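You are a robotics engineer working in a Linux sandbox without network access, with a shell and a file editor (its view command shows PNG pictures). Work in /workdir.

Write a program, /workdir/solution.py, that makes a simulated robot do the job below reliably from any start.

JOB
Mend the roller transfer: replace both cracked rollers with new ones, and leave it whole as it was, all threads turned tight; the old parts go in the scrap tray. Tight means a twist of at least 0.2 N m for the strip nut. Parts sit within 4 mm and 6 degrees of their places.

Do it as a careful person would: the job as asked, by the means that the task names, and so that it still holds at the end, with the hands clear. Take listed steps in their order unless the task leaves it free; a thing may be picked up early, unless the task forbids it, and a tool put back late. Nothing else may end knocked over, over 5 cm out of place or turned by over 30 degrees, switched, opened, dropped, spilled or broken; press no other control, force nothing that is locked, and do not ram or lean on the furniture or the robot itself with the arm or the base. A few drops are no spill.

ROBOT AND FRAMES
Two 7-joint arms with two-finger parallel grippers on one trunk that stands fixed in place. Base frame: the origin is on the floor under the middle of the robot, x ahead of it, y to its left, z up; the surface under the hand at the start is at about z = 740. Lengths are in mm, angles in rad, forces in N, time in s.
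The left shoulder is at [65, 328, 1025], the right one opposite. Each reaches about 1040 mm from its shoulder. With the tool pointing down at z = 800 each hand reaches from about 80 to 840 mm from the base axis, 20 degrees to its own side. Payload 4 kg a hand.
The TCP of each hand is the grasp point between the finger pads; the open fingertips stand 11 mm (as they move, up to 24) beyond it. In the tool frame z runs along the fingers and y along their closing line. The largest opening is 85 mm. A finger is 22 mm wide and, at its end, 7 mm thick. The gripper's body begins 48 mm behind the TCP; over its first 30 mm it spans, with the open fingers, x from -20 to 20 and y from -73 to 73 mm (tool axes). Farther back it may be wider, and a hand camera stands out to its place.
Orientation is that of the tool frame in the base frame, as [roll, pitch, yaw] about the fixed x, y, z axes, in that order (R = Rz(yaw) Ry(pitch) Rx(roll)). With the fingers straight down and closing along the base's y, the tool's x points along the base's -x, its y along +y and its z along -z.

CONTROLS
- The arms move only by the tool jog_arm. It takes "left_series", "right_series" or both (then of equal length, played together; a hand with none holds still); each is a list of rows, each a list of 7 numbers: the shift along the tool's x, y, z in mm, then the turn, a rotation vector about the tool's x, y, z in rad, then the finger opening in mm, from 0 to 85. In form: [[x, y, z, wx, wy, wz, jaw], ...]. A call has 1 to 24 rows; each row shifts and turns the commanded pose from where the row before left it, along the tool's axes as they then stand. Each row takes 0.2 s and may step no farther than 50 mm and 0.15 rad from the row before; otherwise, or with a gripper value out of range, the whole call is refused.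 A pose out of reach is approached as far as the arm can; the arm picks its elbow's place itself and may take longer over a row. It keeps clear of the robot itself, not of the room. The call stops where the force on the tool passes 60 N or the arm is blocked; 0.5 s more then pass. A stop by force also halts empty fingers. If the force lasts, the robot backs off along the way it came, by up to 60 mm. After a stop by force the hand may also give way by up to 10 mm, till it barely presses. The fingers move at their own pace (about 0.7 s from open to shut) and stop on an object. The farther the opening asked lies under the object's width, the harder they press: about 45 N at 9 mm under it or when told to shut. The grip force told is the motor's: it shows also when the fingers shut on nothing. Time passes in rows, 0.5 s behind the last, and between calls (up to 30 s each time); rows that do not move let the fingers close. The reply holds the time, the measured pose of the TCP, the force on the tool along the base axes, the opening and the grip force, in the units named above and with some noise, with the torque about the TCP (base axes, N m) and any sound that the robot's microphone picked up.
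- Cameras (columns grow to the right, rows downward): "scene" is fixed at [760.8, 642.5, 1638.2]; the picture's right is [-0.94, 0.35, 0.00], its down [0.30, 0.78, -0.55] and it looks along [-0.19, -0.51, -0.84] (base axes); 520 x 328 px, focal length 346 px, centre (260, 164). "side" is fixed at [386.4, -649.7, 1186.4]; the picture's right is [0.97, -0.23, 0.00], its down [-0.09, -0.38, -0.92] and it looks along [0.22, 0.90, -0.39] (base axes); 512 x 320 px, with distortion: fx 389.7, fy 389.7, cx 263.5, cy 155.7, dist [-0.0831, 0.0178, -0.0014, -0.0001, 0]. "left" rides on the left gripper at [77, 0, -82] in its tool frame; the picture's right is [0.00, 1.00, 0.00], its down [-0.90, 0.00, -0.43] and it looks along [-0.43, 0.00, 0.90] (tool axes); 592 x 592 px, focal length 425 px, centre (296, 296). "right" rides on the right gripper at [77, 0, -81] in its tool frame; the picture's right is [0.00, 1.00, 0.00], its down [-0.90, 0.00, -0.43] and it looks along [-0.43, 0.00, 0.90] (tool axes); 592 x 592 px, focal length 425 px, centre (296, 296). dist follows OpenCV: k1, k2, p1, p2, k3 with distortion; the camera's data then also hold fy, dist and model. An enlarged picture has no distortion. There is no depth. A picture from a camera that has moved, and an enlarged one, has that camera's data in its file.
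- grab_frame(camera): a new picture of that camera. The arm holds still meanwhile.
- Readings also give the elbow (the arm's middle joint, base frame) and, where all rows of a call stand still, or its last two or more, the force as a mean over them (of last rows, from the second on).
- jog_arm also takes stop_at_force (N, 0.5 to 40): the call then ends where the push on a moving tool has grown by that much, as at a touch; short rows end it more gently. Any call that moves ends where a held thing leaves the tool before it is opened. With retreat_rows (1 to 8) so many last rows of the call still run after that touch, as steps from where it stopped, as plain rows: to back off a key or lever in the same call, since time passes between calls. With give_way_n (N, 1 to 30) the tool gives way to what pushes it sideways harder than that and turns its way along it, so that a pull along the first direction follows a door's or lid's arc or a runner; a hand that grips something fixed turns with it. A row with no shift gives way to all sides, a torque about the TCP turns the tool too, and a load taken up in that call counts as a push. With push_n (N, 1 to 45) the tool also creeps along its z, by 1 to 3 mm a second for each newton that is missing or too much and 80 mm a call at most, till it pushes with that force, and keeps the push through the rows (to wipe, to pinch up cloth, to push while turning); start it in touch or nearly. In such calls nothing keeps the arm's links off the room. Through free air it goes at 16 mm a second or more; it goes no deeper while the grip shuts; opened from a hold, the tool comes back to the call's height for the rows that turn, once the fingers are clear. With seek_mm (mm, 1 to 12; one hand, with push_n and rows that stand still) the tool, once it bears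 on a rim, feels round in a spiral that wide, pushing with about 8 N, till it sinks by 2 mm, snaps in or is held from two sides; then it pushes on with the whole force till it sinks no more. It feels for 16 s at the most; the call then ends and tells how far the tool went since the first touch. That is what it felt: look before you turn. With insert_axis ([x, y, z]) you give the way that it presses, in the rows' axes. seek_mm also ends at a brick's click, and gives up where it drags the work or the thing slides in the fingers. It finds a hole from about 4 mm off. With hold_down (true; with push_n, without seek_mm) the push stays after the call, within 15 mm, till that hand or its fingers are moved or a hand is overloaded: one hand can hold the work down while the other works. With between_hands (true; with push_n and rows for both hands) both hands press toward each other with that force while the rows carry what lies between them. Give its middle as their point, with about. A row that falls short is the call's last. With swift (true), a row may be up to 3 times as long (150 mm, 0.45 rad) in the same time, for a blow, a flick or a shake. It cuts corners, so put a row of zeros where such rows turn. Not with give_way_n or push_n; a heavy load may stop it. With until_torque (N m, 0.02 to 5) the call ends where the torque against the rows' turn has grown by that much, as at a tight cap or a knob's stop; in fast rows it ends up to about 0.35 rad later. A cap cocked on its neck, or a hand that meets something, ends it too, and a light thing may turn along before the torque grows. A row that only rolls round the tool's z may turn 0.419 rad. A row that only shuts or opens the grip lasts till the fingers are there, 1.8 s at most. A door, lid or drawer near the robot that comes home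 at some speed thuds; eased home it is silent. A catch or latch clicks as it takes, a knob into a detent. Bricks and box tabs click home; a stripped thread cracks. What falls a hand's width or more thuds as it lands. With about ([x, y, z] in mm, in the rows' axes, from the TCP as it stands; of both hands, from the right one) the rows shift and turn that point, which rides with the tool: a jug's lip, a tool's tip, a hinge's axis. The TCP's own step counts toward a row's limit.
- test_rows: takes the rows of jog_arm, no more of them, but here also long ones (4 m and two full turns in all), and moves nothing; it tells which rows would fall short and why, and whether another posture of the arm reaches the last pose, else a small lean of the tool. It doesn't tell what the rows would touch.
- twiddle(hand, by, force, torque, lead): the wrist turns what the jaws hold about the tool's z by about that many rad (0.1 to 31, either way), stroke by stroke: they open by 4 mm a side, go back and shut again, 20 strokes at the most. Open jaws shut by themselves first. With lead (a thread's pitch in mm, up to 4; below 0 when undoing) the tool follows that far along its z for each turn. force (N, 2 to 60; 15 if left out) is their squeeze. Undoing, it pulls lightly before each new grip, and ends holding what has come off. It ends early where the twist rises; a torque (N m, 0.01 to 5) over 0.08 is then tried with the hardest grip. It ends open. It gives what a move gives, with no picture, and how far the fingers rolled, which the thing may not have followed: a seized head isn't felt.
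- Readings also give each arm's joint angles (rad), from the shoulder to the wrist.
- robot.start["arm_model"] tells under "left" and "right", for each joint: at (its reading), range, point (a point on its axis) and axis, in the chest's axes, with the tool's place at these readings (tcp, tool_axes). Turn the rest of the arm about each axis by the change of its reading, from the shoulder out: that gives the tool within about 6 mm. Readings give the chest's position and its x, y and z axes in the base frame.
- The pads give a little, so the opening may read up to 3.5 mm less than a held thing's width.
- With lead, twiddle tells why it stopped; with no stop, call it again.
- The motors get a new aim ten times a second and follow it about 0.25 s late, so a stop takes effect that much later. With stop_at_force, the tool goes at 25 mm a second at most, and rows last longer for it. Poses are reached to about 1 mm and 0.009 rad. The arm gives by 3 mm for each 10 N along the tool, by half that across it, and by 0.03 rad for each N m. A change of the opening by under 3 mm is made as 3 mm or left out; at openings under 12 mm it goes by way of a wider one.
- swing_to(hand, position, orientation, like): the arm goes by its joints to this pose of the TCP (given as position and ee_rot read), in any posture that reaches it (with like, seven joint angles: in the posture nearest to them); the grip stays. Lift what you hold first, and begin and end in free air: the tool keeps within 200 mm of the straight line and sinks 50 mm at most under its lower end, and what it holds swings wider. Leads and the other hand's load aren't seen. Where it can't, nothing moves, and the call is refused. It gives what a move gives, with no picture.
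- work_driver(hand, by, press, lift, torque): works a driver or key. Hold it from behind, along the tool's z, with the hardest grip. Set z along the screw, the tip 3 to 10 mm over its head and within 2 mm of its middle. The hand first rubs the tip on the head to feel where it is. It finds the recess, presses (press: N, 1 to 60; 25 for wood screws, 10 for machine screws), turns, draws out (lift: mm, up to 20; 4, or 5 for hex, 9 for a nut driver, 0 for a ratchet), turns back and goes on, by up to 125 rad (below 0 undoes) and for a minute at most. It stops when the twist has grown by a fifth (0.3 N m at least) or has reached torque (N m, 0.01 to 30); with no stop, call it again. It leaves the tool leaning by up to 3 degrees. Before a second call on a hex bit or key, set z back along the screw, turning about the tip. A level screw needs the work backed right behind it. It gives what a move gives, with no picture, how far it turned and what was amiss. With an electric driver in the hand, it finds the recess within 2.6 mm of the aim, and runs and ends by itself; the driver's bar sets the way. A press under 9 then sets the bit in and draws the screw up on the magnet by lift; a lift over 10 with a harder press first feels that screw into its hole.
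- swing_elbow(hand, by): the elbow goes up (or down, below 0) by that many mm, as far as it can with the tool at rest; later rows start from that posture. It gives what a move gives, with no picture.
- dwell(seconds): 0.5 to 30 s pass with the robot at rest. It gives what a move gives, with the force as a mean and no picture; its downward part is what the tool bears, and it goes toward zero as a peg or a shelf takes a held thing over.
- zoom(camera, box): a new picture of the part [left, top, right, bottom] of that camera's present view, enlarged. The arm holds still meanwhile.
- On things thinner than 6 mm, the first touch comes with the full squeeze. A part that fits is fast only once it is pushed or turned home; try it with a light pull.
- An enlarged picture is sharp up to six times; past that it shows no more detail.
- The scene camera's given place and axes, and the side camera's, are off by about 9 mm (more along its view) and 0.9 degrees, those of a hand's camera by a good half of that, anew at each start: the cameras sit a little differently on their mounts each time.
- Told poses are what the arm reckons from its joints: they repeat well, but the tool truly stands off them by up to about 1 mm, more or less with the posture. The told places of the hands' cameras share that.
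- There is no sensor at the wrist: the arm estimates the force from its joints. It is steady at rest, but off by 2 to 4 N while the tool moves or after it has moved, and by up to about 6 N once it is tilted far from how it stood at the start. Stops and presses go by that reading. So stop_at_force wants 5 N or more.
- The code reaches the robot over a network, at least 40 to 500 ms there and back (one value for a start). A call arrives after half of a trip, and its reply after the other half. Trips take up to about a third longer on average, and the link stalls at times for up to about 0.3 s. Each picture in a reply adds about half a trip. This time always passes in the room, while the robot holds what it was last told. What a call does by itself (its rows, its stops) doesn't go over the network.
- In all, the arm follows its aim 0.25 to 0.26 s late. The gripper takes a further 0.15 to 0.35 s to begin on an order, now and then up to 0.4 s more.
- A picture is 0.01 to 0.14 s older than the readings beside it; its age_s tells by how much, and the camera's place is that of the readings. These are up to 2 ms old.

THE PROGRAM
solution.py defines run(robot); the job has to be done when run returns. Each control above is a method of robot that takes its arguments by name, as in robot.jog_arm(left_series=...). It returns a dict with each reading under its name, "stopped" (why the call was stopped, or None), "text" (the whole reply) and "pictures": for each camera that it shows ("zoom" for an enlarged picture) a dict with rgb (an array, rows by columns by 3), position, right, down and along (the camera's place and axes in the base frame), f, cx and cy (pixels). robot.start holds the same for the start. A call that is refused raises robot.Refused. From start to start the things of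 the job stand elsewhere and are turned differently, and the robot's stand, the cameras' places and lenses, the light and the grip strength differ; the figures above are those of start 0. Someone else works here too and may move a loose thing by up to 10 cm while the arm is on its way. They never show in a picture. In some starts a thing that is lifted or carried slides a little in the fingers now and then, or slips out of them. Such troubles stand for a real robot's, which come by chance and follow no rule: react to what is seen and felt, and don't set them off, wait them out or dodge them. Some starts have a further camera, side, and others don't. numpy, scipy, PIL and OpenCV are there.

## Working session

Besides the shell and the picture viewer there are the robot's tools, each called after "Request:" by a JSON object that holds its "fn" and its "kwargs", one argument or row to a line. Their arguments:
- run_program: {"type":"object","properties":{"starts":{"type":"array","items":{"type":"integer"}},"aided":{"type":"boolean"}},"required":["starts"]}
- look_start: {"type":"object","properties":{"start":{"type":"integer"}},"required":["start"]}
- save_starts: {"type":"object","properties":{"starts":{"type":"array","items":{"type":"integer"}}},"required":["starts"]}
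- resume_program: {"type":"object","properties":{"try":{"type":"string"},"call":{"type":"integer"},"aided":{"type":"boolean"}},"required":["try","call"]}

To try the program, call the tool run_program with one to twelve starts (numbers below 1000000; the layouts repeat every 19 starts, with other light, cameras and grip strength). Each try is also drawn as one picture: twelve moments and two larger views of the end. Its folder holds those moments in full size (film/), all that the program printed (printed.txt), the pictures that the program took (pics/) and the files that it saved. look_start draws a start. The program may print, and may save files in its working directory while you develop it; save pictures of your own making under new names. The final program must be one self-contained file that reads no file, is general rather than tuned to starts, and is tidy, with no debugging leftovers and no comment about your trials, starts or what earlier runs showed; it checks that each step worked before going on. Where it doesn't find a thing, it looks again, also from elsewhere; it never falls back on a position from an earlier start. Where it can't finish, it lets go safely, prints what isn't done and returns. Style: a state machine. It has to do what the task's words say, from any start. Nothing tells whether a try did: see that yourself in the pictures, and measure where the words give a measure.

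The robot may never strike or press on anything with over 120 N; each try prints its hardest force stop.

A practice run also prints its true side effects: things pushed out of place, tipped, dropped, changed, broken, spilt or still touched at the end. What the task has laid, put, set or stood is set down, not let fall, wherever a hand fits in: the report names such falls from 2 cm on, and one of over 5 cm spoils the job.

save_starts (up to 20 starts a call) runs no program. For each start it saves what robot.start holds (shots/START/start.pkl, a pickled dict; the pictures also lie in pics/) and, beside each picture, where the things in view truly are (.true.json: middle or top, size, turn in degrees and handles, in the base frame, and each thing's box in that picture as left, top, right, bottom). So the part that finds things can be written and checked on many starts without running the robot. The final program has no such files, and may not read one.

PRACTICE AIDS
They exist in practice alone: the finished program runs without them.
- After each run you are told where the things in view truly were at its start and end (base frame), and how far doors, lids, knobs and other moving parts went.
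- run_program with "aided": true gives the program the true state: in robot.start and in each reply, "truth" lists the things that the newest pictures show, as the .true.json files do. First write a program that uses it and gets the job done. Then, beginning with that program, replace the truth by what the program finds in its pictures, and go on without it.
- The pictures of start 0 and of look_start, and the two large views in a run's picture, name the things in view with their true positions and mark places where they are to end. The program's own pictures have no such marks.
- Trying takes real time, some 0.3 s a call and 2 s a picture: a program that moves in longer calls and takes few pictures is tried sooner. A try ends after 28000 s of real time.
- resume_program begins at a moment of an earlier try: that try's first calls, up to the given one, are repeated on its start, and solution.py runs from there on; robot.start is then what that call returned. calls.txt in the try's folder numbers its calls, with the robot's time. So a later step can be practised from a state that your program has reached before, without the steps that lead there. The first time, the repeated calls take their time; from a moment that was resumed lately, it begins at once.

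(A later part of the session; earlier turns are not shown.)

```bash
cd /workdir && grep -E '^      #(39[2-9]|4[0-2][0-9]) ' runs/016_start22/log.txt | sed 's/jog_a //; s/{.stop_at_force.: /S/; s/M\[[^]]*\]//; s/the force on the tool changed.*//; s/approached as far as the arm can//' | cut -c7-220; grep -E '^    v.*#38[2-9] ' runs/016_start22/log.txt
```

```text
#392 t867 r n17  p[694.1, -15.0, 804.6] F[-0.2, -0.1, 1.7]  w31.6/0.0 q 0.2 1.1 -0.3 1.0 -0.1 0.9 -2.0 
#393 t870 r n10 S7.0} p[694.0, -14.7, 775.4] F[0.1, 0.9, 1.0]  w31.6/0.0 q 0.2 1.1 -0.3 1.0 -0.1 0.9 -1.9 
#394 t871 r n1  p[694.1, -14.7, 775.7] F[0.3, 0.9, 1.7]  w24.2/46.2 q 0.2 1.1 -0.3 1.0 -0.1 0.9 -1.9 
#395 t874 r n10 S25} p[694.1, -15.1, 805.1] F[1.6, 0.0, -1.7]  w24.2/46.5 q 0.2 1.1 -0.3 1.0 -0.1 0.9 -2.0 
#396 t875 r n3  p[693.4, -15.5, 863.5] F[-0.9, 0.2, 0.1]  w24.2/45.8 q 0.2 1.0 -0.3 0.9 -0.1 1.0 -2.0 
#397 t878 r n13  p[433.8, -30.7, 788.4] F[-0.8, 0.9, -3.2]  w15.2/45.1 q 1.0 1.2 0.1 0.9 0.4 1.7 -2.6 
#398 t880 r n10 S7.0} p[433.8, -31.0, 776.1] F[-0.9, 1.7, -1.9]  w15.2/45.8 q 1.0 1.3 0.1 0.9 0.4 1.7 -2.6 ["stopped in row 8 (right hand): 
#399 t882 r n5 S7.0} p[433.8, -30.9, 776.0] F[-0.6, 1.2, -1.8]  w14.8/45.7 q 1.0 1.3 0.1 0.9 0.4 1.7 -2.6 ["stopped in row 3 (right hand): 
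#400 t882 r n1  p[433.5, -31.4, 795.5] F[-0.3, 1.5, -3.9]  w14.8/45.8 q 1.0 1.2 0.1 0.9 0.4 1.7 -2.6 
#401 t887 r n24  p[433.4, -69.9, 846.2] F[-0.2, 1.6, -0.5]  w14.8/46.3 q 0.8 0.7 -0.2 2.5 2.4 1.0 -3.1 ['right hand out of reach, : row 17 (row 17: joint 4, 7 at its end (1 is at the shoulder); short by 3.0 mm and 
#402 t888 r n5  p[433.6, -69.8, 845.9] F[-0.4, 0.4, -0.9]  w14.8/45.7 q 0.8 0.7 -0.2 2.5 2.4 1.0 -3.1 ['right hand out of reach, : row 1 (row 1: joint 4, 7 at its end (1 is at the shoulder); short by 4.0 mm and 0.1
#403 t888 r n10  p[434.3, -68.9, 845.7] F[-1.5, 1.2, -1.9]  w14.8/45.7 q 0.8 0.7 -0.2 2.5 2.4 1.0 -3.1 ['right hand out of reach, : row 1 (row 1: joint 4, 7 at its end (1 is at the shoulder); short by 7.0 mm and 0.
#404 t889 r n1  p[433.1, -68.5, 864.8] F[0.5, -0.3, -1.8]  w14.8/45.4 q 0.7 0.6 -0.3 2.5 2.4 1.0 -3.0 
#405 t891 r n4  p[486.0, -2.6, 939.4] F[-0.8, 0.1, 0.4]  w14.8/45.1 q 0.7 0.4 -0.3 2.2 2.0 0.7 -2.5 
#406 t901 r swing n0  p[354.9, -454.9, 1044.7] F[-1.0, 0.4, -1.4]  w14.8/46.1 q -0.4 0.0 -0.0 1.8 0.0 1.3 -0.0 
#407 t906 r n24  p[394.4, -91.5, 868.6] F[0.6, 0.0, 1.2]  w14.8/46.0 q 0.1 0.9 -0.3 1.4 -0.3 1.5 2.5 
#408 t908 r n6  p[399.0, -45.6, 790.5] F[-1.6, 1.1, 0.7]  w14.8/46.1 q 0.3 1.3 -0.4 1.0 -0.1 1.7 2.6 
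#409 t909 r n1  p[402.0, -48.6, 789.5] F[-0.8, 1.9, 0.5]  w14.8/45.9 q 0.3 1.3 -0.4 1.0 -0.1 1.7 2.6 
#410 t911 r n10 S7.0} p[401.7, -48.1, 778.3] F[-0.3, 1.1, 0.8]  w14.8/45.6 q 0.3 1.3 -0.4 1.0 -0.1 1.7 2.6 ["stopped in row 7 (right hand): 
#411 t912 r n6 S7.0} p[401.7, -48.1, 778.3] F[-0.8, 1.0, 0.3]  w14.8/46.0 q 0.3 1.3 -0.4 1.0 -0.1 1.7 2.6 ["stopped in row 3 (right hand): 
#412 t913 r n1  p[402.2, -48.6, 797.9] F[0.6, 1.2, -1.1]  w14.8/45.9 q 0.3 1.2 -0.4 1.0 -0.1 1.7 2.6 
#413 t917 r n18  p[430.9, -145.2, 789.3] F[-0.1, 0.4, 2.0]  w14.8/45.6 q -0.5 0.9 -0.4 2.1 -1.1 0.6 2.8 
#414 t919 r n10 S7.0} p[430.2, -145.5, 778.4] F[1.4, 1.4, 2.6]  w14.8/46.3 q -0.5 1.0 -0.4 2.1 -1.1 0.6 2.8 ["stopped in row 7 (right hand): 
#415 t920 r n6 S7.0} p[430.8, -145.6, 778.5] F[1.0, 0.0, 3.6]  w14.8/46.0 q -0.5 1.0 -0.4 2.1 -1.1 0.6 2.8 ["stopped in row 3 (right hand): 
#416 t921 r n1  p[430.1, -145.6, 798.1] F[0.3, 0.7, 0.9]  w14.8/45.3 q -0.5 0.9 -0.4 2.1 -1.1 0.6 2.7 
#417 t926 r n24  p[422.6, -133.7, 845.6] F[-0.6, -0.3, 0.0]  w14.8/45.8 q -0.8 1.2 -1.2 2.5 -0.4 -0.5 1.6 ['right hand out of reach, : row 8 (row 8: joint 4 at its end (1 is at the shoulder); short by 4.0 mm and 0.
#418 t927 r n5  p[422.7, -133.5, 845.7] F[-0.5, -0.3, 0.1]  w14.8/45.8 q -0.8 1.2 -1.2 2.5 -0.4 -0.5 1.6 ['right hand out of reach, : row 1 (row 1: joint 4 at its end (1 is at the shoulder); short by 4.0 mm and 0.1
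#419 t928 r n19  p[422.7, -133.5, 845.7] F[-0.5, -0.4, 0.2]  w14.8/45.8 q -0.8 1.2 -1.2 2.5 -0.4 -0.5 1.6 ['right hand out of reach, : row 1 (row 1: joint 4 at its end (1 is at the shoulder); short by 5.0 mm and 0.
#420 t928 r n1  p[422.6, -133.1, 865.0] F[-0.3, 1.0, 0.8]  w14.8/45.5 q -0.8 1.1 -1.2 2.5 -0.4 -0.5 1.6 
#421 t930 r n4  p[507.8, -138.0, 940.6] F[-0.9, -0.5, 1.5]  w14.8/46.0 q -0.8 0.8 -1.2 2.2 -0.5 0.0 1.5 
#422 t936 r swing n0  p[354.6, -455.3, 1044.8] F[0.0, 2.1, -1.3]  w14.8/45.6 q -0.5 0.1 -0.1 1.8 0.0 1.3 0.0 
#423 t941 r n19  p[339.4, -29.8, 788.3] F[-0.7, 0.5, -2.1]  w14.8/45.8 q 1.1 1.1 0.0 1.2 0.3 1.6 -2.8 
#424 t943 r n10 S7.0} p[339.7, -30.3, 781.6] F[-1.6, 0.6, -1.0]  w14.8/45.8 q 1.1 1.2 0.0 1.2 0.3 1.6 -2.8 ["stopped in row 5 (right hand): 
#425 t944 r n7 S7.0} p[339.8, -30.3, 781.6] F[-1.1, 0.8, -0.7]  w14.8/45.6 q 1.1 1.2 0.0 1.2 0.3 1.6 -2.8 ["stopped in row 3 (right hand): 
#426 t945 r n1  p[340.0, -30.1, 801.0] F[0.6, 1.2, -3.7]  w14.8/46.0 q 1.1 1.1 0.1 1.2 0.3 1.7 -2.8 
#427 t950 r n24  p[395.4, -109.6, 845.9] F[-1.3, 1.8, -0.4]  w14.8/45.9 q 0.6 0.9 -0.8 2.5 1.9 1.5 -3.0 ['right hand out of reach, : row 15 (row 15: joint 4 at its end (1 is at the shoulder); short by 4.0 mm and 0.
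#428 t950 r n5  p[395.4, -110.0, 845.4] F[-1.6, 1.8, -0.5]  w14.8/45.7 q 0.6 0.9 -0.8 2.5 1.9 1.5 -3.0 ['right hand out of reach, : row 1 (row 1: joint 4 at its end (1 is at the shoulder); short by 8.0 mm and 0.14 
#429 t952 r n12  p[395.8, -110.4, 845.8] F[-2.8, 0.8, -1.5]  w14.8/45.7 q 0.5 1.1 -1.1 2.5 1.9 1.8 -2.9 ['right hand out of reach, : row 1 (row 1: joint 4 at its end (1 is at the shoulder); short by 9.0 mm and 0.12
    v120 #383 r close nut f425 at [649.89 -12.99 897.26]
    v121 #385 r close nut f425 at [688.64  -1.62 898.09]
    v122 #386 r close nut f2566 at [688.53  -1.63 897.89]
    v123 #388 r close nut f425 at [688.23 -74.98 888.89]
    v124 #389 r close nut f2566 at [688.23 -74.98 888.89]
```

View /workdir/runs/016_start22/film.png

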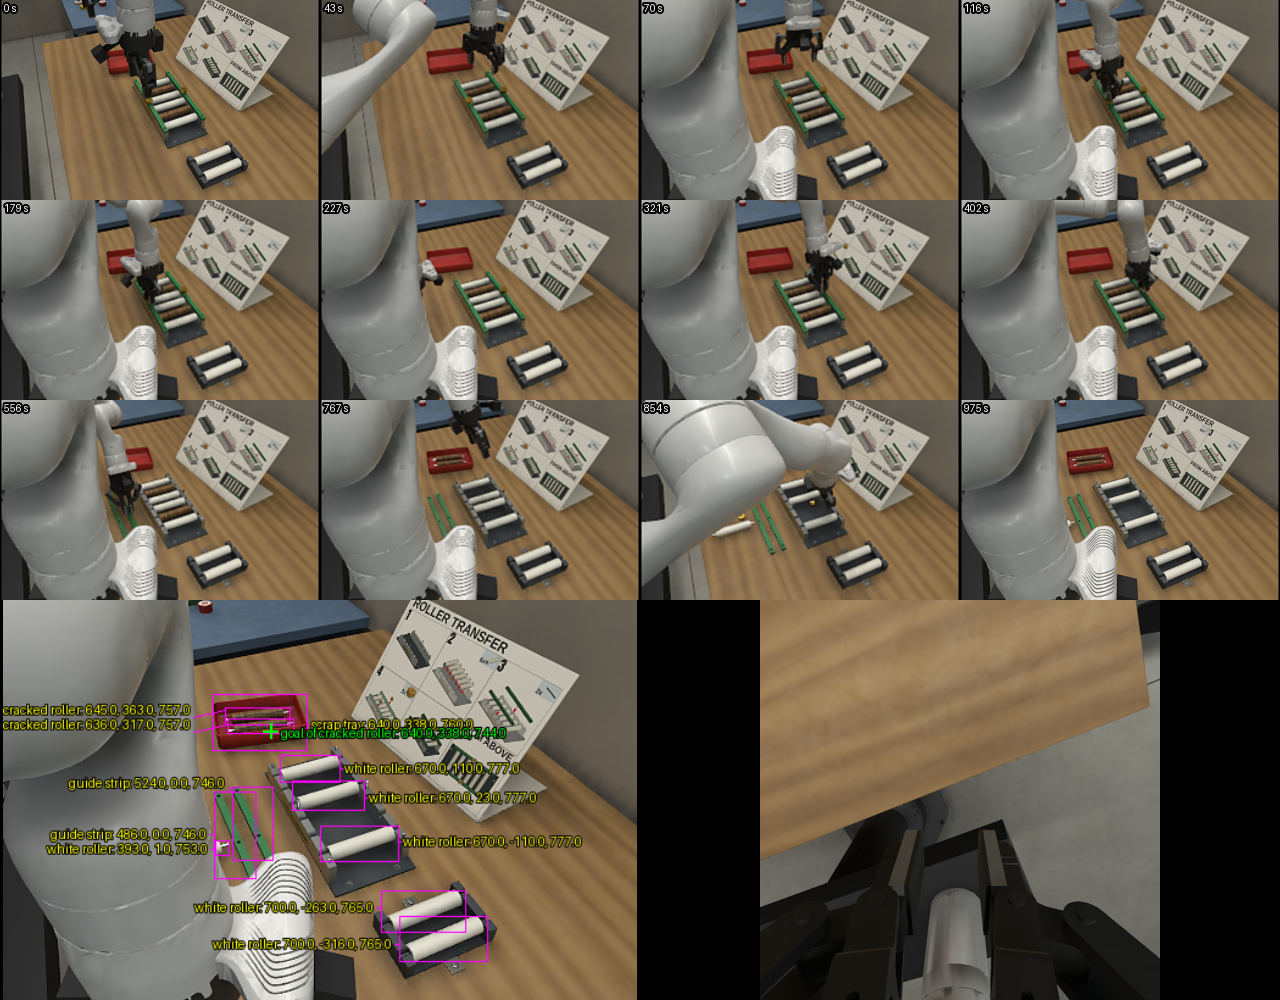

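```bash
cd /workdir && wc -l src/*.py && cat build.sh && cat src/a_base.py src/b_view.py
```

```text
  124 src/a_base.py
  153 src/b_view.py
  169 src/c_fit.py
  238 src/d_parts.py
  246 src/e_arm.py
  749 src/f_job.py
 1679 total
#!/bin/bash
# build.sh [debug [extra.py]]
cd /workdir
cat src/a_base.py src/b_view.py src/c_fit.py src/d_parts.py src/e_arm.py src/f_job.py > /tmp/sol.py
if [ "$1" = debug ]; then cat dev/debug.py >> /tmp/sol.py; fi
if [ -n "$2" ]; then cat "$2" >> /tmp/sol.py; fi
python3 -m py_compile /tmp/sol.py && cp /tmp/sol.py solution.py && wc -l solution.py
python3 -m pyflakes solution.py 2>/dev/null
"""Mends the roller transfer.

The nuts and the guide strips come off and are laid on the table, the cracked
rollers go into the scrap tray, new ones go from the rack into their slots, and
the strips and nuts go back on. Everything is found with the hand cameras, which
are first calibrated on the transfer itself. A part that slips or is moved is
looked for and, where it lies awkwardly, laid right in front of the transfer.
Lengths are in mm, angles in rad.
"""
from collections import Counter, namedtuple
from itertools import product

import cv2
import numpy as np
from scipy.spatial.transform import Rotation

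UP = np.array([0., 0., 1.])
DOWN = np.diag([1., -1., -1.])      # axes of a tool that points down, camera ahead
TABLE_GUESS = 740.

# The transfer, in its own axes: origin on the table under its middle, x along the rollers.
STRIP_X = 69.
SLOTS_Y = (110., 66., 22., -22., -66., -110.)
PLATE_TOP, WALL_TOP, DOWEL_TOP, STUD_TOP = 5., 46., 55., 71.
ROLLER_Z, STRIP_Z, NUT_Z = 37., 52., 65.5
THREAD_LEAD, THREAD_TURNS = 1., 6.3
NUT_FLATS = 24.
TRAY_FLOOR, TRAY_RIM = 4., 40.

# The robot.
OPEN = 85.
FINGER_REACH, FINGER_HALF = 24., 11.
UPPER_ARM, FOREARM, WRIST_LENGTH = 421., 314., 310.
LEAST_SPAN, MOST_SPAN = 280., 712.   # from the shoulder to the wrist
HOME_JOINTS = [-0.4, 0.1, 0., 1.9, 0., 1.1, 0.]


class Trouble(Exception):
    """A step has not worked."""


# ---------------------------------------------------------------- geometry

def rot(vector):
    return cv2.Rodrigues(np.array(vector, float))[0]


def rotvec(matrix):
    return Rotation.from_matrix(matrix).as_rotvec()


def unit(v):
    return v / (np.linalg.norm(v, axis=-1, keepdims=True) + 1e-12)


def wrap(angle, period=2 * np.pi):
    return (angle + period / 2) % period - period / 2


def spacing(a, b):
    """The distance between two points, seen from above."""
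    return float(np.hypot(a[0] - b[0], a[1] - b[1]))


class Pose:
    """A place p and axes R (as columns)."""

    def __init__(self, p, axes=np.eye(3)):
        self.p, self.R = np.array(p, float), np.array(axes, float)

    def __matmul__(self, other):
        return Pose(self.at(other.p), self.R @ other.R)

    def inverse(self):
        return Pose(-self.R.T @ self.p, self.R.T)

    def at(self, local):
        return np.asarray(local, float) @ self.R.T + self.p

    def local(self, points):
        return (np.asarray(points, float) - self.p) @ self.R

    def moved(self, shift):
        return Pose(self.p + shift, self.R)

    def raised(self, by):
        return self.moved(UP * by)

    def at_height(self, z):
        return self.raised(z - self.p[2])

    def nudged(self, twist):
        """Shifted and turned along its own axes."""
        return self @ Pose(twist[:3], rot(twist[3:]))

    def turned(self, angle, about=None):
        """Turned about a plumb line."""
        about = self.p if about is None else about
        turn = rot(UP * angle)
        return Pose(about + turn @ (self.p - about), turn @ self.R)

    def twist_to(self, other):
        step = self.inverse() @ other
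        return np.r_[step.p, rotvec(step.R)]

    @property
    def yaw(self):
        return float(np.arctan2(self.R[1, 0], self.R[0, 0]))


def level(p, yaw=0.):
    return Pose(p, rot(UP * yaw))


def tool_axes(yaw, lean):
    """Fingers down and the camera toward yaw; a lean swings the wrist the other way."""
    return rot(UP * yaw) @ rot([0, -lean, 0]) @ DOWN


def tool_yaw(axes):
    return float(np.arctan2(axes[0, 1], -axes[1, 1]))


CAMERA_MOUNT = Pose([77., 0., -81.8], rot([0, -0.4452, 0]) @ rot(UP * np.pi / 2))


# ---------------------------------------------------------------- pictures

def told_camera(picture):
    u, _, vt = np.linalg.svd(np.stack([picture[k] for k in ('right', 'down', 'along')], 1))
    return Pose(picture['position'], u @ vt)


def tints(rgb):
    """How red and how yellow colours are, whatever their brightness."""
    r, g, b = np.moveaxis(np.log(rgb + 6), -1, 0)
    return r - g, g - b


def is_colour(name, rgb):
    red, yellow = tints(rgb)
    if name == 'green':
        return (red < -0.2) & (yellow > 0.05)
    if name == 'red':
        return (red > 0.55) & (yellow < 0.3)
    if name == 'brass':
        gleam = (rgb[..., 1] > 190) & (yellow > 0.18) & (yellow - red > 0.18)
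        return (red > -0.08) & (gleam | (yellow - red > 0.22) & (yellow > 0.33))
    if name in ('wood', 'brown'):
        return (red > 0.08) & (red < 0.45) & (yellow > 0.08) & (yellow - red < 0.2)
    return (abs(red) < 0.1) & (abs(yellow) < 0.12) & (rgb[..., 2] > 95)


# Mixes of red, green and blue that are brighter on a thing of that colour than beside it.
CONTRAST = {'green': (-0.7, 1., -0.3), 'red': (1., -1.3, 0.), 'white': (0., 0., 1.)}
YELLOWNESS = (0.5, 0.3, -0.8)


class View:
    """A picture from a hand's camera, and where the hand was."""

    def __init__(self, picture, tool, mount, width, gain):
        self.f, self.centre = picture['f'], np.array([picture['cx'], picture['cy']], float)
        self.detail = np.sqrt(self.f / 425)
        self.rgb = cv2.GaussianBlur(picture['rgb'].astype(np.float32), (0, 0), 0.6 * self.detail)
        self.rgb *= gain
        self.tool, self.camera, self.width = tool, tool @ mount, width

    def project(self, points):
        local = self.camera.local(points)
        return self.centre + self.f * local[..., :2] / np.maximum(local[..., 2:], 1e-3)

    def ray(self, pixel):
        """The way from the camera to what a pixel shows, for each mm of depth."""
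        return self.camera.R @ np.r_[(np.array(pixel) - self.centre) / self.f, 1]

    def sample(self, pixels):
        at = (pixels - 0.5).astype(np.float32).reshape(len(pixels), -1, 2)
        rgb = cv2.remap(self.rgb, at, None, cv2.INTER_LINEAR, borderMode=cv2.BORDER_REPLICATE)
        return rgb.reshape(*pixels.shape[:-1], 3)

    def sees(self, points):
        """Which points lie in the picture and not behind the gripper."""
        pixels = self.project(points)
        seen = ((pixels > 3) & (pixels < np.array(self.rgb.shape[1::-1]) - 3)).all(-1)
        half = self.width / 2
        tip = np.interp(self.width, [26, 40, 60, 85], [24, 22.6, 18.9, 11])
        boxes = [([-12, half, tip - 40], [12, half + 9, tip + 1]),
                 ([-15, half + 3, -50], [15, half + 20, tip - 13]),
                 ([-20, half + 3, -60], [20, half + 35, tip - 44]),
                 ([-38, 0, -200], [20, 75, -49])]
        for mirror in ([1, 1, 1], [1, -1, 1]):
            eye = self.tool.local(self.camera.p) * mirror
            way = self.tool.local(points) * mirror - eye + 1e-9
            for low, high in boxes:
                a, b = (low - eye) / way, (high - eye) / way
                seen &= np.minimum(a, b).max(-1).clip(0) >= np.maximum(a, b).min(-1).clip(None, 1)
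        return seen

    def colours(self, points):
        return self.sample(self.project(points))

    def find_edges(self, contrast, points, along, outward, span):
        """For each point of a model, the nearest clear edge across it: pixel, normal, strength."""
        pixels = self.project(points)
        tangent = unit(self.project(points + 0.2 * along) - pixels)
        normal = np.stack([tangent[:, 1], -tangent[:, 0]], 1)
        normal *= np.sign(((self.project(points + 0.2 * outward) - pixels) * normal).sum(1))[:, None]
        step = 0.5 * self.detail
        count = int(np.ceil(span / 0.5)) + 3
        across = np.arange(-count, count + 1) * step
        profile = sum(self.sample(pixels[:, None] + across[:, None] * normal[:, None]
                                  + aside * self.detail * tangent[:, None])
                      for aside in (-1.2, 0., 1.2)) / 3
        fall = profile[:, :-4] - profile[:, 4:]
        if contrast in CONTRAST:
            fall = fall @ CONTRAST[contrast]
        else:
            shade = (profile[:, :-4] + profile[:, 4:]).mean(-1) / 2
            change = np.linalg.norm(fall, axis=-1) * 6 / np.sqrt(shade + 20)
            fall = 0.3 * change + abs(fall @ YELLOWNESS) if contrast == 'brass' else change
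        peaks = (fall[:, 1:-1] >= fall[:, :-2]) & (fall[:, 1:-1] > fall[:, 2:])
        heights = np.where(peaks, fall[:, 1:-1], 0)
        best = np.argmax(heights / (1 + (across[3:-3] / (span * self.detail)) ** 2), 1)
        rows = np.arange(len(points))
        a, b, c = (fall[rows, best + i] for i in range(3))
        offset = across[best + 3] + step * np.clip(0.5 * (a - c) / np.minimum(a - 2 * b + c, -1e-6), -1, 1)
        return pixels + offset[:, None] * normal, normal, heights[rows, best]


class Plan:
    """What a view shows of a level plane round an origin, as a map seen from above."""

    CELL = 2.

    def __init__(self, view, origin, radius):
        self.origin = origin
        self.points = origin.at(self.grid(radius))
        self.rgb, self.seen = view.colours(self.points), view.sees(self.points)

    @classmethod
    def grid(cls, radius):
        count = int(np.ceil(radius / cls.CELL))
        line = np.arange(-count, count + 1) * cls.CELL
        return np.stack(np.broadcast_arrays(line[:, None], line[None], 0.), -1)

    def mask(self, colour):
        """Where a colour shows. Brown is wood of a deeper and darker shade than the table's."""
        mask = is_colour(colour, self.rgb) & self.seen
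        if colour == 'brown' and mask.any():
            depth = sum(tints(self.rgb)) - 0.3 * np.log(self.rgb[..., 1] + 6)
            mask &= depth > np.median(depth[mask]) + 0.11
        return mask

    def share(self, mask, boxes, yaw):
        """For each cell, the share of the mask under boxes (x, y, half length, half width) laid there."""
        radius = max(np.hypot(abs(x) + a, abs(y) + b) for x, y, a, b in boxes)
        local = self.grid(radius) @ rot(UP * (yaw - self.origin.yaw))
        kernel = np.max([((np.array([a, b]) - abs(local[..., :2] - [x, y])) / self.CELL + 0.5).clip(0, 1).prod(-1)
                         for x, y, a, b in boxes], 0).astype(np.float32)
        return cv2.filter2D(mask.astype(np.float32), -1, kernel / kernel.sum(), borderType=cv2.BORDER_CONSTANT)

    def matches(self, colour, inside, outside, least=0.4):
        """Poses where the colour fills one set of boxes and leaves the other free, best first."""
        mask = self.mask(colour)
        if not mask.any():
            return []
        yaws = self.origin.yaw + np.radians(np.arange(-90, 90, 3))
        scores = np.array([self.share(mask, inside, yaw) - 0.6 * self.share(mask, outside, yaw) for yaw in yaws])
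        best, turn = scores.max(0), scores.argmax(0)
        found = []
        while best.max() > least and len(found) < 8:
            cell = np.unravel_index(best.argmax(), best.shape)
            found.append(level(self.points[cell], yaws[turn[cell]]))
            _, _, length, width = inside[0]
            best[(abs(found[-1].local(self.points)[..., :2]) < [1.5 * length, 1.6 * width + 3]).all(-1)] = 0
        return found
```

```bash
cd /workdir && cat src/e_arm.py
```

```text
# ---------------------------------------------------------------- an arm

class Arm:
    """One arm with its camera. The readings are shared by both arms."""

    def __init__(self, robot, side, readings):
        self.robot, self.side, self.readings = robot, side, readings
        base = robot.start['arm_model'][side]['point'][0]
        self.shoulder = np.array(robot.start['chest position']) + [base[0], base[1], 0]
        self.aim, self.jaw = self.pose, OPEN
        self.at_home, self.stuck = False, False
        self.part, self.hold = None, None   # what it holds, and that part's pose in the tool's axes
        self.transfer = None                # the transfer's pose as this arm measures it
        self.mount, self.gain = CAMERA_MOUNT, np.ones(3, np.float32)
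        self.camera_offset = told_camera(robot.start['pictures'][side]).p - self.pose.at(CAMERA_MOUNT.p)

    # --- readings

    def read(self, name):
        return self.readings[f'{self.side}_{name}']

    @property
    def pose(self):
        return Pose(self.read('position'), Rotation.from_euler('xyz', self.read('ee_rot')).as_matrix())

    def grips(self, kind):
        return 0.45 * kind.width < self.read('width') < kind.width + 5

    # --- reach

    def heading(self, point):
        return float(np.arctan2(point[1] - self.shoulder[1], point[0] - self.shoulder[0]))

    def to_wrist(self, tool):
        return tool.at([0, 0, -WRIST_LENGTH]) - self.shoulder

    def reaches(self, tool):
        """Whether the arm gets there with its elbow up and its wrist bent downward."""
        way = self.to_wrist(tool)
        span = np.linalg.norm(way)
        if not LEAST_SPAN < span < MOST_SPAN:
            return False
        across = unit(np.cross(UP, way))
        droop = np.arccos((span ** 2 + FOREARM ** 2 - UPPER_ARM ** 2) / (2 * span * FOREARM))
        forearm, fingers = rot(across * droop) @ unit(way), tool.R[:, 2]
        return np.cross(forearm, fingers) @ across > 0.05 and -0.37 < forearm @ fingers < 0.97

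    def can_come_down_to(self, tool):
        turn = wrap(tool_yaw(tool.R) - self.heading(tool.p))
        return abs(turn) < 2.7 and self.reaches(tool) and self.reaches(tool.raised(85))

    def within_reach(self, tool):
        """The pose, shifted toward or away from the shoulder as far as it takes to reach it."""
        way = self.to_wrist(tool) * [1, 1, 0]
        poses = [tool.moved(t * (500 * unit(way) - way)) for t in np.linspace(0, 1, 60)]
        return next(filter(self.reaches, poses), poses[-1])

    @property
    def cramped(self):
        """Whether the arm has drifted into a posture that leaves its joints little room."""
        joints = self.read('joint angles')
        return abs(joints[2]) > 1.5 or abs(joints[4]) > 2 or joints[5] < 0

    def facing(self, pose):
        """Of the two ways round to take a long part, the one with the camera away from the shoulder."""
        return pose if np.cos(pose.yaw - self.heading(pose.p)) >= 0 else pose.turned(np.pi)

    def lean_for(self, kind, poses):
        """A lean with which the hand holds a part at all these poses; None if there is none."""
        best = 0.3 if kind is STRIP else 0.   # it shows the camera the hole of a held strip
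        for lean in sorted(np.arange(0, 0.66, 0.05), key=lambda lean: abs(lean - best)):
            if all(self.reaches(pose @ grasp(kind, lean)) for pose in poses):
                return float(lean)
        return None

    # --- motion

    def call(self, control, **arguments):
        reply = getattr(self.robot, control)(**arguments)
        self.readings.update(reply)
        return reply

    def swing_home(self):
        """Goes aside, into the posture that leaves the wrist most room to turn."""
        outward = 0.4 * np.sign(self.shoulder[1])
        home = Pose(self.shoulder + rot(UP * outward) @ [320, 0, 20], tool_axes(outward, 0))
        if not self.at_home:
            self.call('swing_to', hand=self.side, position=home.p.tolist(), like=HOME_JOINTS,
                      orientation=Rotation.from_matrix(home.R).as_euler('xyz').tolist())
            self.aim, self.at_home, self.stuck = self.pose, True, False

    def play(self, steps, **options):
        """Runs steps of (pose, opening); tells whether they were stopped."""
        self.at_home = False
        for first in range(0, len(steps), 24):
            rows = []
            for pose, self.jaw in steps[first:first + 24]:
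                twist = self.aim.twist_to(pose)
                twist = np.r_[twist[:3].round(1), twist[3:].round(3)]
                rows.append([*twist.tolist(), float(self.jaw)])
                self.aim = self.aim.nudged(twist)
            stopped = self.call('jog_arm', **{f'{self.side}_series': rows}, **options)['stopped']
            if stopped:
                self.aim = self.pose
            if self.part and not self.grips(self.part.kind):
                part = self.forget()
                raise Trouble(f'the {part} has slipped out of the fingers')
            if stopped:
                return True
        return False

    def line(self, start, goal, step=45., turn=0.14):
        """Poses along a straight line; the wrist turns the way round that keeps it in its range."""
        yaws = [self.heading(end.p) + wrap(tool_yaw(end.R) - self.heading(end.p)) for end in (start, goal)]
        tilts = [rot(-UP * yaw) @ end.R for yaw, end in zip(yaws, (start, goal))]
        tilting = rotvec(tilts[1] @ tilts[0].T)
        count = int(max(np.linalg.norm(goal.p - start.p) / step,
                        np.hypot(yaws[1] - yaws[0], np.linalg.norm(tilting)) / turn)) + 1
        return [Pose(start.p + t * (goal.p - start.p),
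                     rot(UP * (yaws[0] + t * (yaws[1] - yaws[0]))) @ rot(t * tilting) @ tilts[0])
                for t in np.arange(1, count + 1) / count]

    def move(self, *goals, jaw=None, step=45.):
        """Goes through free air, with a pause at each corner; a hand that falls short tries once more."""
        for corners, slack in ((goals, 3), (goals[-1:], 8)):
            poses = []
            for goal in corners:
                poses += poses[-1:] + self.line(poses[-1] if poses else self.aim, goal, step)
            stopped = self.play([(pose, self.jaw if jaw is None else jaw) for pose in poses])
            touching = np.linalg.norm(self.read('ft_force')) > 8
            if not stopped and np.linalg.norm(self.pose.p - self.aim.p) < (8 if touching else slack):
                return
            self.aim = self.pose
            if stopped or touching:
                break
        else:
            self.stuck = True
        raise Trouble(f'the {self.side} hand did not get where it was sent')

    def travel(self, goal, clear, jaw=None):
        """Goes to a pose, crossing with the TCP no lower than clear."""
        corners = [end.at_height(clear) for end in (self.aim, goal) if end.p[2] < clear - 1]
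        self.move(*corners, goal, jaw=jaw, step=30. if self.part else 45.)

    def rise(self, clear, height):
        """Goes straight up till it is clear, then on to a height and toward the middle of its reach."""
        way = self.to_wrist(self.aim) * [1, 1, 0]
        for goal in (self.aim.at_height(clear), self.aim.at_height(height).moved(0.4 * (450 * unit(way) - way))):
            if self.aim.p[2] < goal.p[2] - 1:
                self.play([(pose, self.jaw) for pose in self.line(self.aim, goal, 30.)])
                self.aim = self.pose
        if self.aim.p[2] < clear - 5:
            raise Trouble(f'the {self.side} hand does not get clear')

    def settle(self, goal):
        """Closes in on a pose more finely than one move does."""
        self.move(goal)
        for _ in range(4):
            miss = self.pose.twist_to(goal)
            if np.linalg.norm(miss[:2]) < 0.3 and np.linalg.norm(miss[3:]) < 0.004:
                break
            self.move(self.aim.nudged(0.7 * miss))
        self.aim = self.pose

    def feel(self, rise, force=7.):
        """Goes straight down (or up) slowly; tells whether it met something."""
        goal = self.aim.raised(rise)
        for _ in range(3):
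            before = self.pose.p[2]
            steps = [(pose, self.jaw) for pose in self.line(self.aim, goal, 3.)]
            if not self.play(steps, stop_at_force=force):
                return False
            if abs(self.pose.p[2] - before) < 1 or abs(self.pose.p[2] - goal.p[2]) < 6:
                break
        return True

    def spin(self, start, about, angle, step):
        """Poses that follow a nut on its thread."""
        count = int(abs(angle) / step) + 1
        return [start.turned(angle * t, about).raised(THREAD_LEAD * angle * t / (2 * np.pi))
                for t in np.arange(1, count + 1) / count]

    # --- the grip

    def set_jaw(self, opening):
        self.play([(self.aim, opening)])

    def note_hold(self, part, hold):
        self.part, self.hold, part.state = part, hold, 'held'

    def forget(self):
        """Notes where the held part is as the hand parts with it."""
        part, self.part = self.part, None
        pose = self.pose @ self.hold
        part.pose, part.state = level(pose.p, pose.yaw), 'lost'
        return part

    def tool_for(self, pose):
        """The tool's pose that puts the held part at this one."""
        return pose @ self.hold.inverse()

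    # --- pictures

    def view_of(self, picture):
        tool = told_camera(picture).moved(-self.camera_offset) @ CAMERA_MOUNT.inverse()
        return View(picture, tool, self.mount, self.read('width'), self.gain)

    def look(self):
        return self.view_of(self.robot.grab_frame(camera=self.side)['pictures'][self.side])

    def zoom(self, view, point, radius):
        """An enlarged picture of what lies round a point of the present view."""
        size = view.rgb.shape[0]
        half = int(np.clip(radius * view.f / view.camera.local(point)[2], size / 12, size / 3))
        u, v = np.clip(view.project(point), half, size - half).astype(int).tolist()
        reply = self.robot.zoom(camera=self.side, box=[u - half, v - half, u + half, v + half])
        return self.view_of(reply['pictures']['zoom'])

    def viewpoint(self, point, distance, yaw, lean):
        """A pose that shows a point over the fingers, a little above the picture's middle."""
        axes = tool_axes(yaw, lean)
        return self.within_reach(Pose(point - axes @ self.mount.at(distance * unit(np.array([0, -0.15, 1]))), axes))

    def measure_hold(self):
        """Sees how the held part sits in the fingers; tells whether it could."""
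        kind, view = self.part.kind, self.look()
        expected = view.tool @ self.hold
        shifts = [(x, 0, z, 0, pitch, 0) for pitch in (0, 0.15, -0.15) for x in (0, 4, -4, 9, -9) for z in (0, -4)]
        guesses = [expected.nudged(shift) for shift in shifts]
        if kind is NUT:
            guesses = [pose.turned(yaw) for pose in guesses for yaw in (0, 0.26)]
        sigma = [5, 0.7, 3, 1e-4, 0.1, 0.2 if kind is NUT else 0.01]
        found = best_fit([view], guesses, kind.model, kind.colour, sigma, good=0.85)
        if found.support < 0.5:
            return False
        if kind in (NUT, STRIP):
            view = self.zoom(view, found.pose.at([0 if kind is NUT else 14, 0, 3]), 24)
            sigma = [2, 0.7, 2, 1e-4, 0.05, 0.1] if kind is NUT else [2, 0.7, 2, 1e-4, 1e-3, 1e-3]
            closer = fit([view], found.pose, kind.model, kind.colour, sigma, (10, 6, 3, 2, 2))
            found = closer if closer.support > 0.5 else found
        if kind is NUT:
            found = Fit(found.pose.nudged([0, 0, 0, 0, 0, -expected.twist_to(found.pose)[5]]), found.support)
        self.hold = view.tool.inverse() @ found.pose
        return True
```

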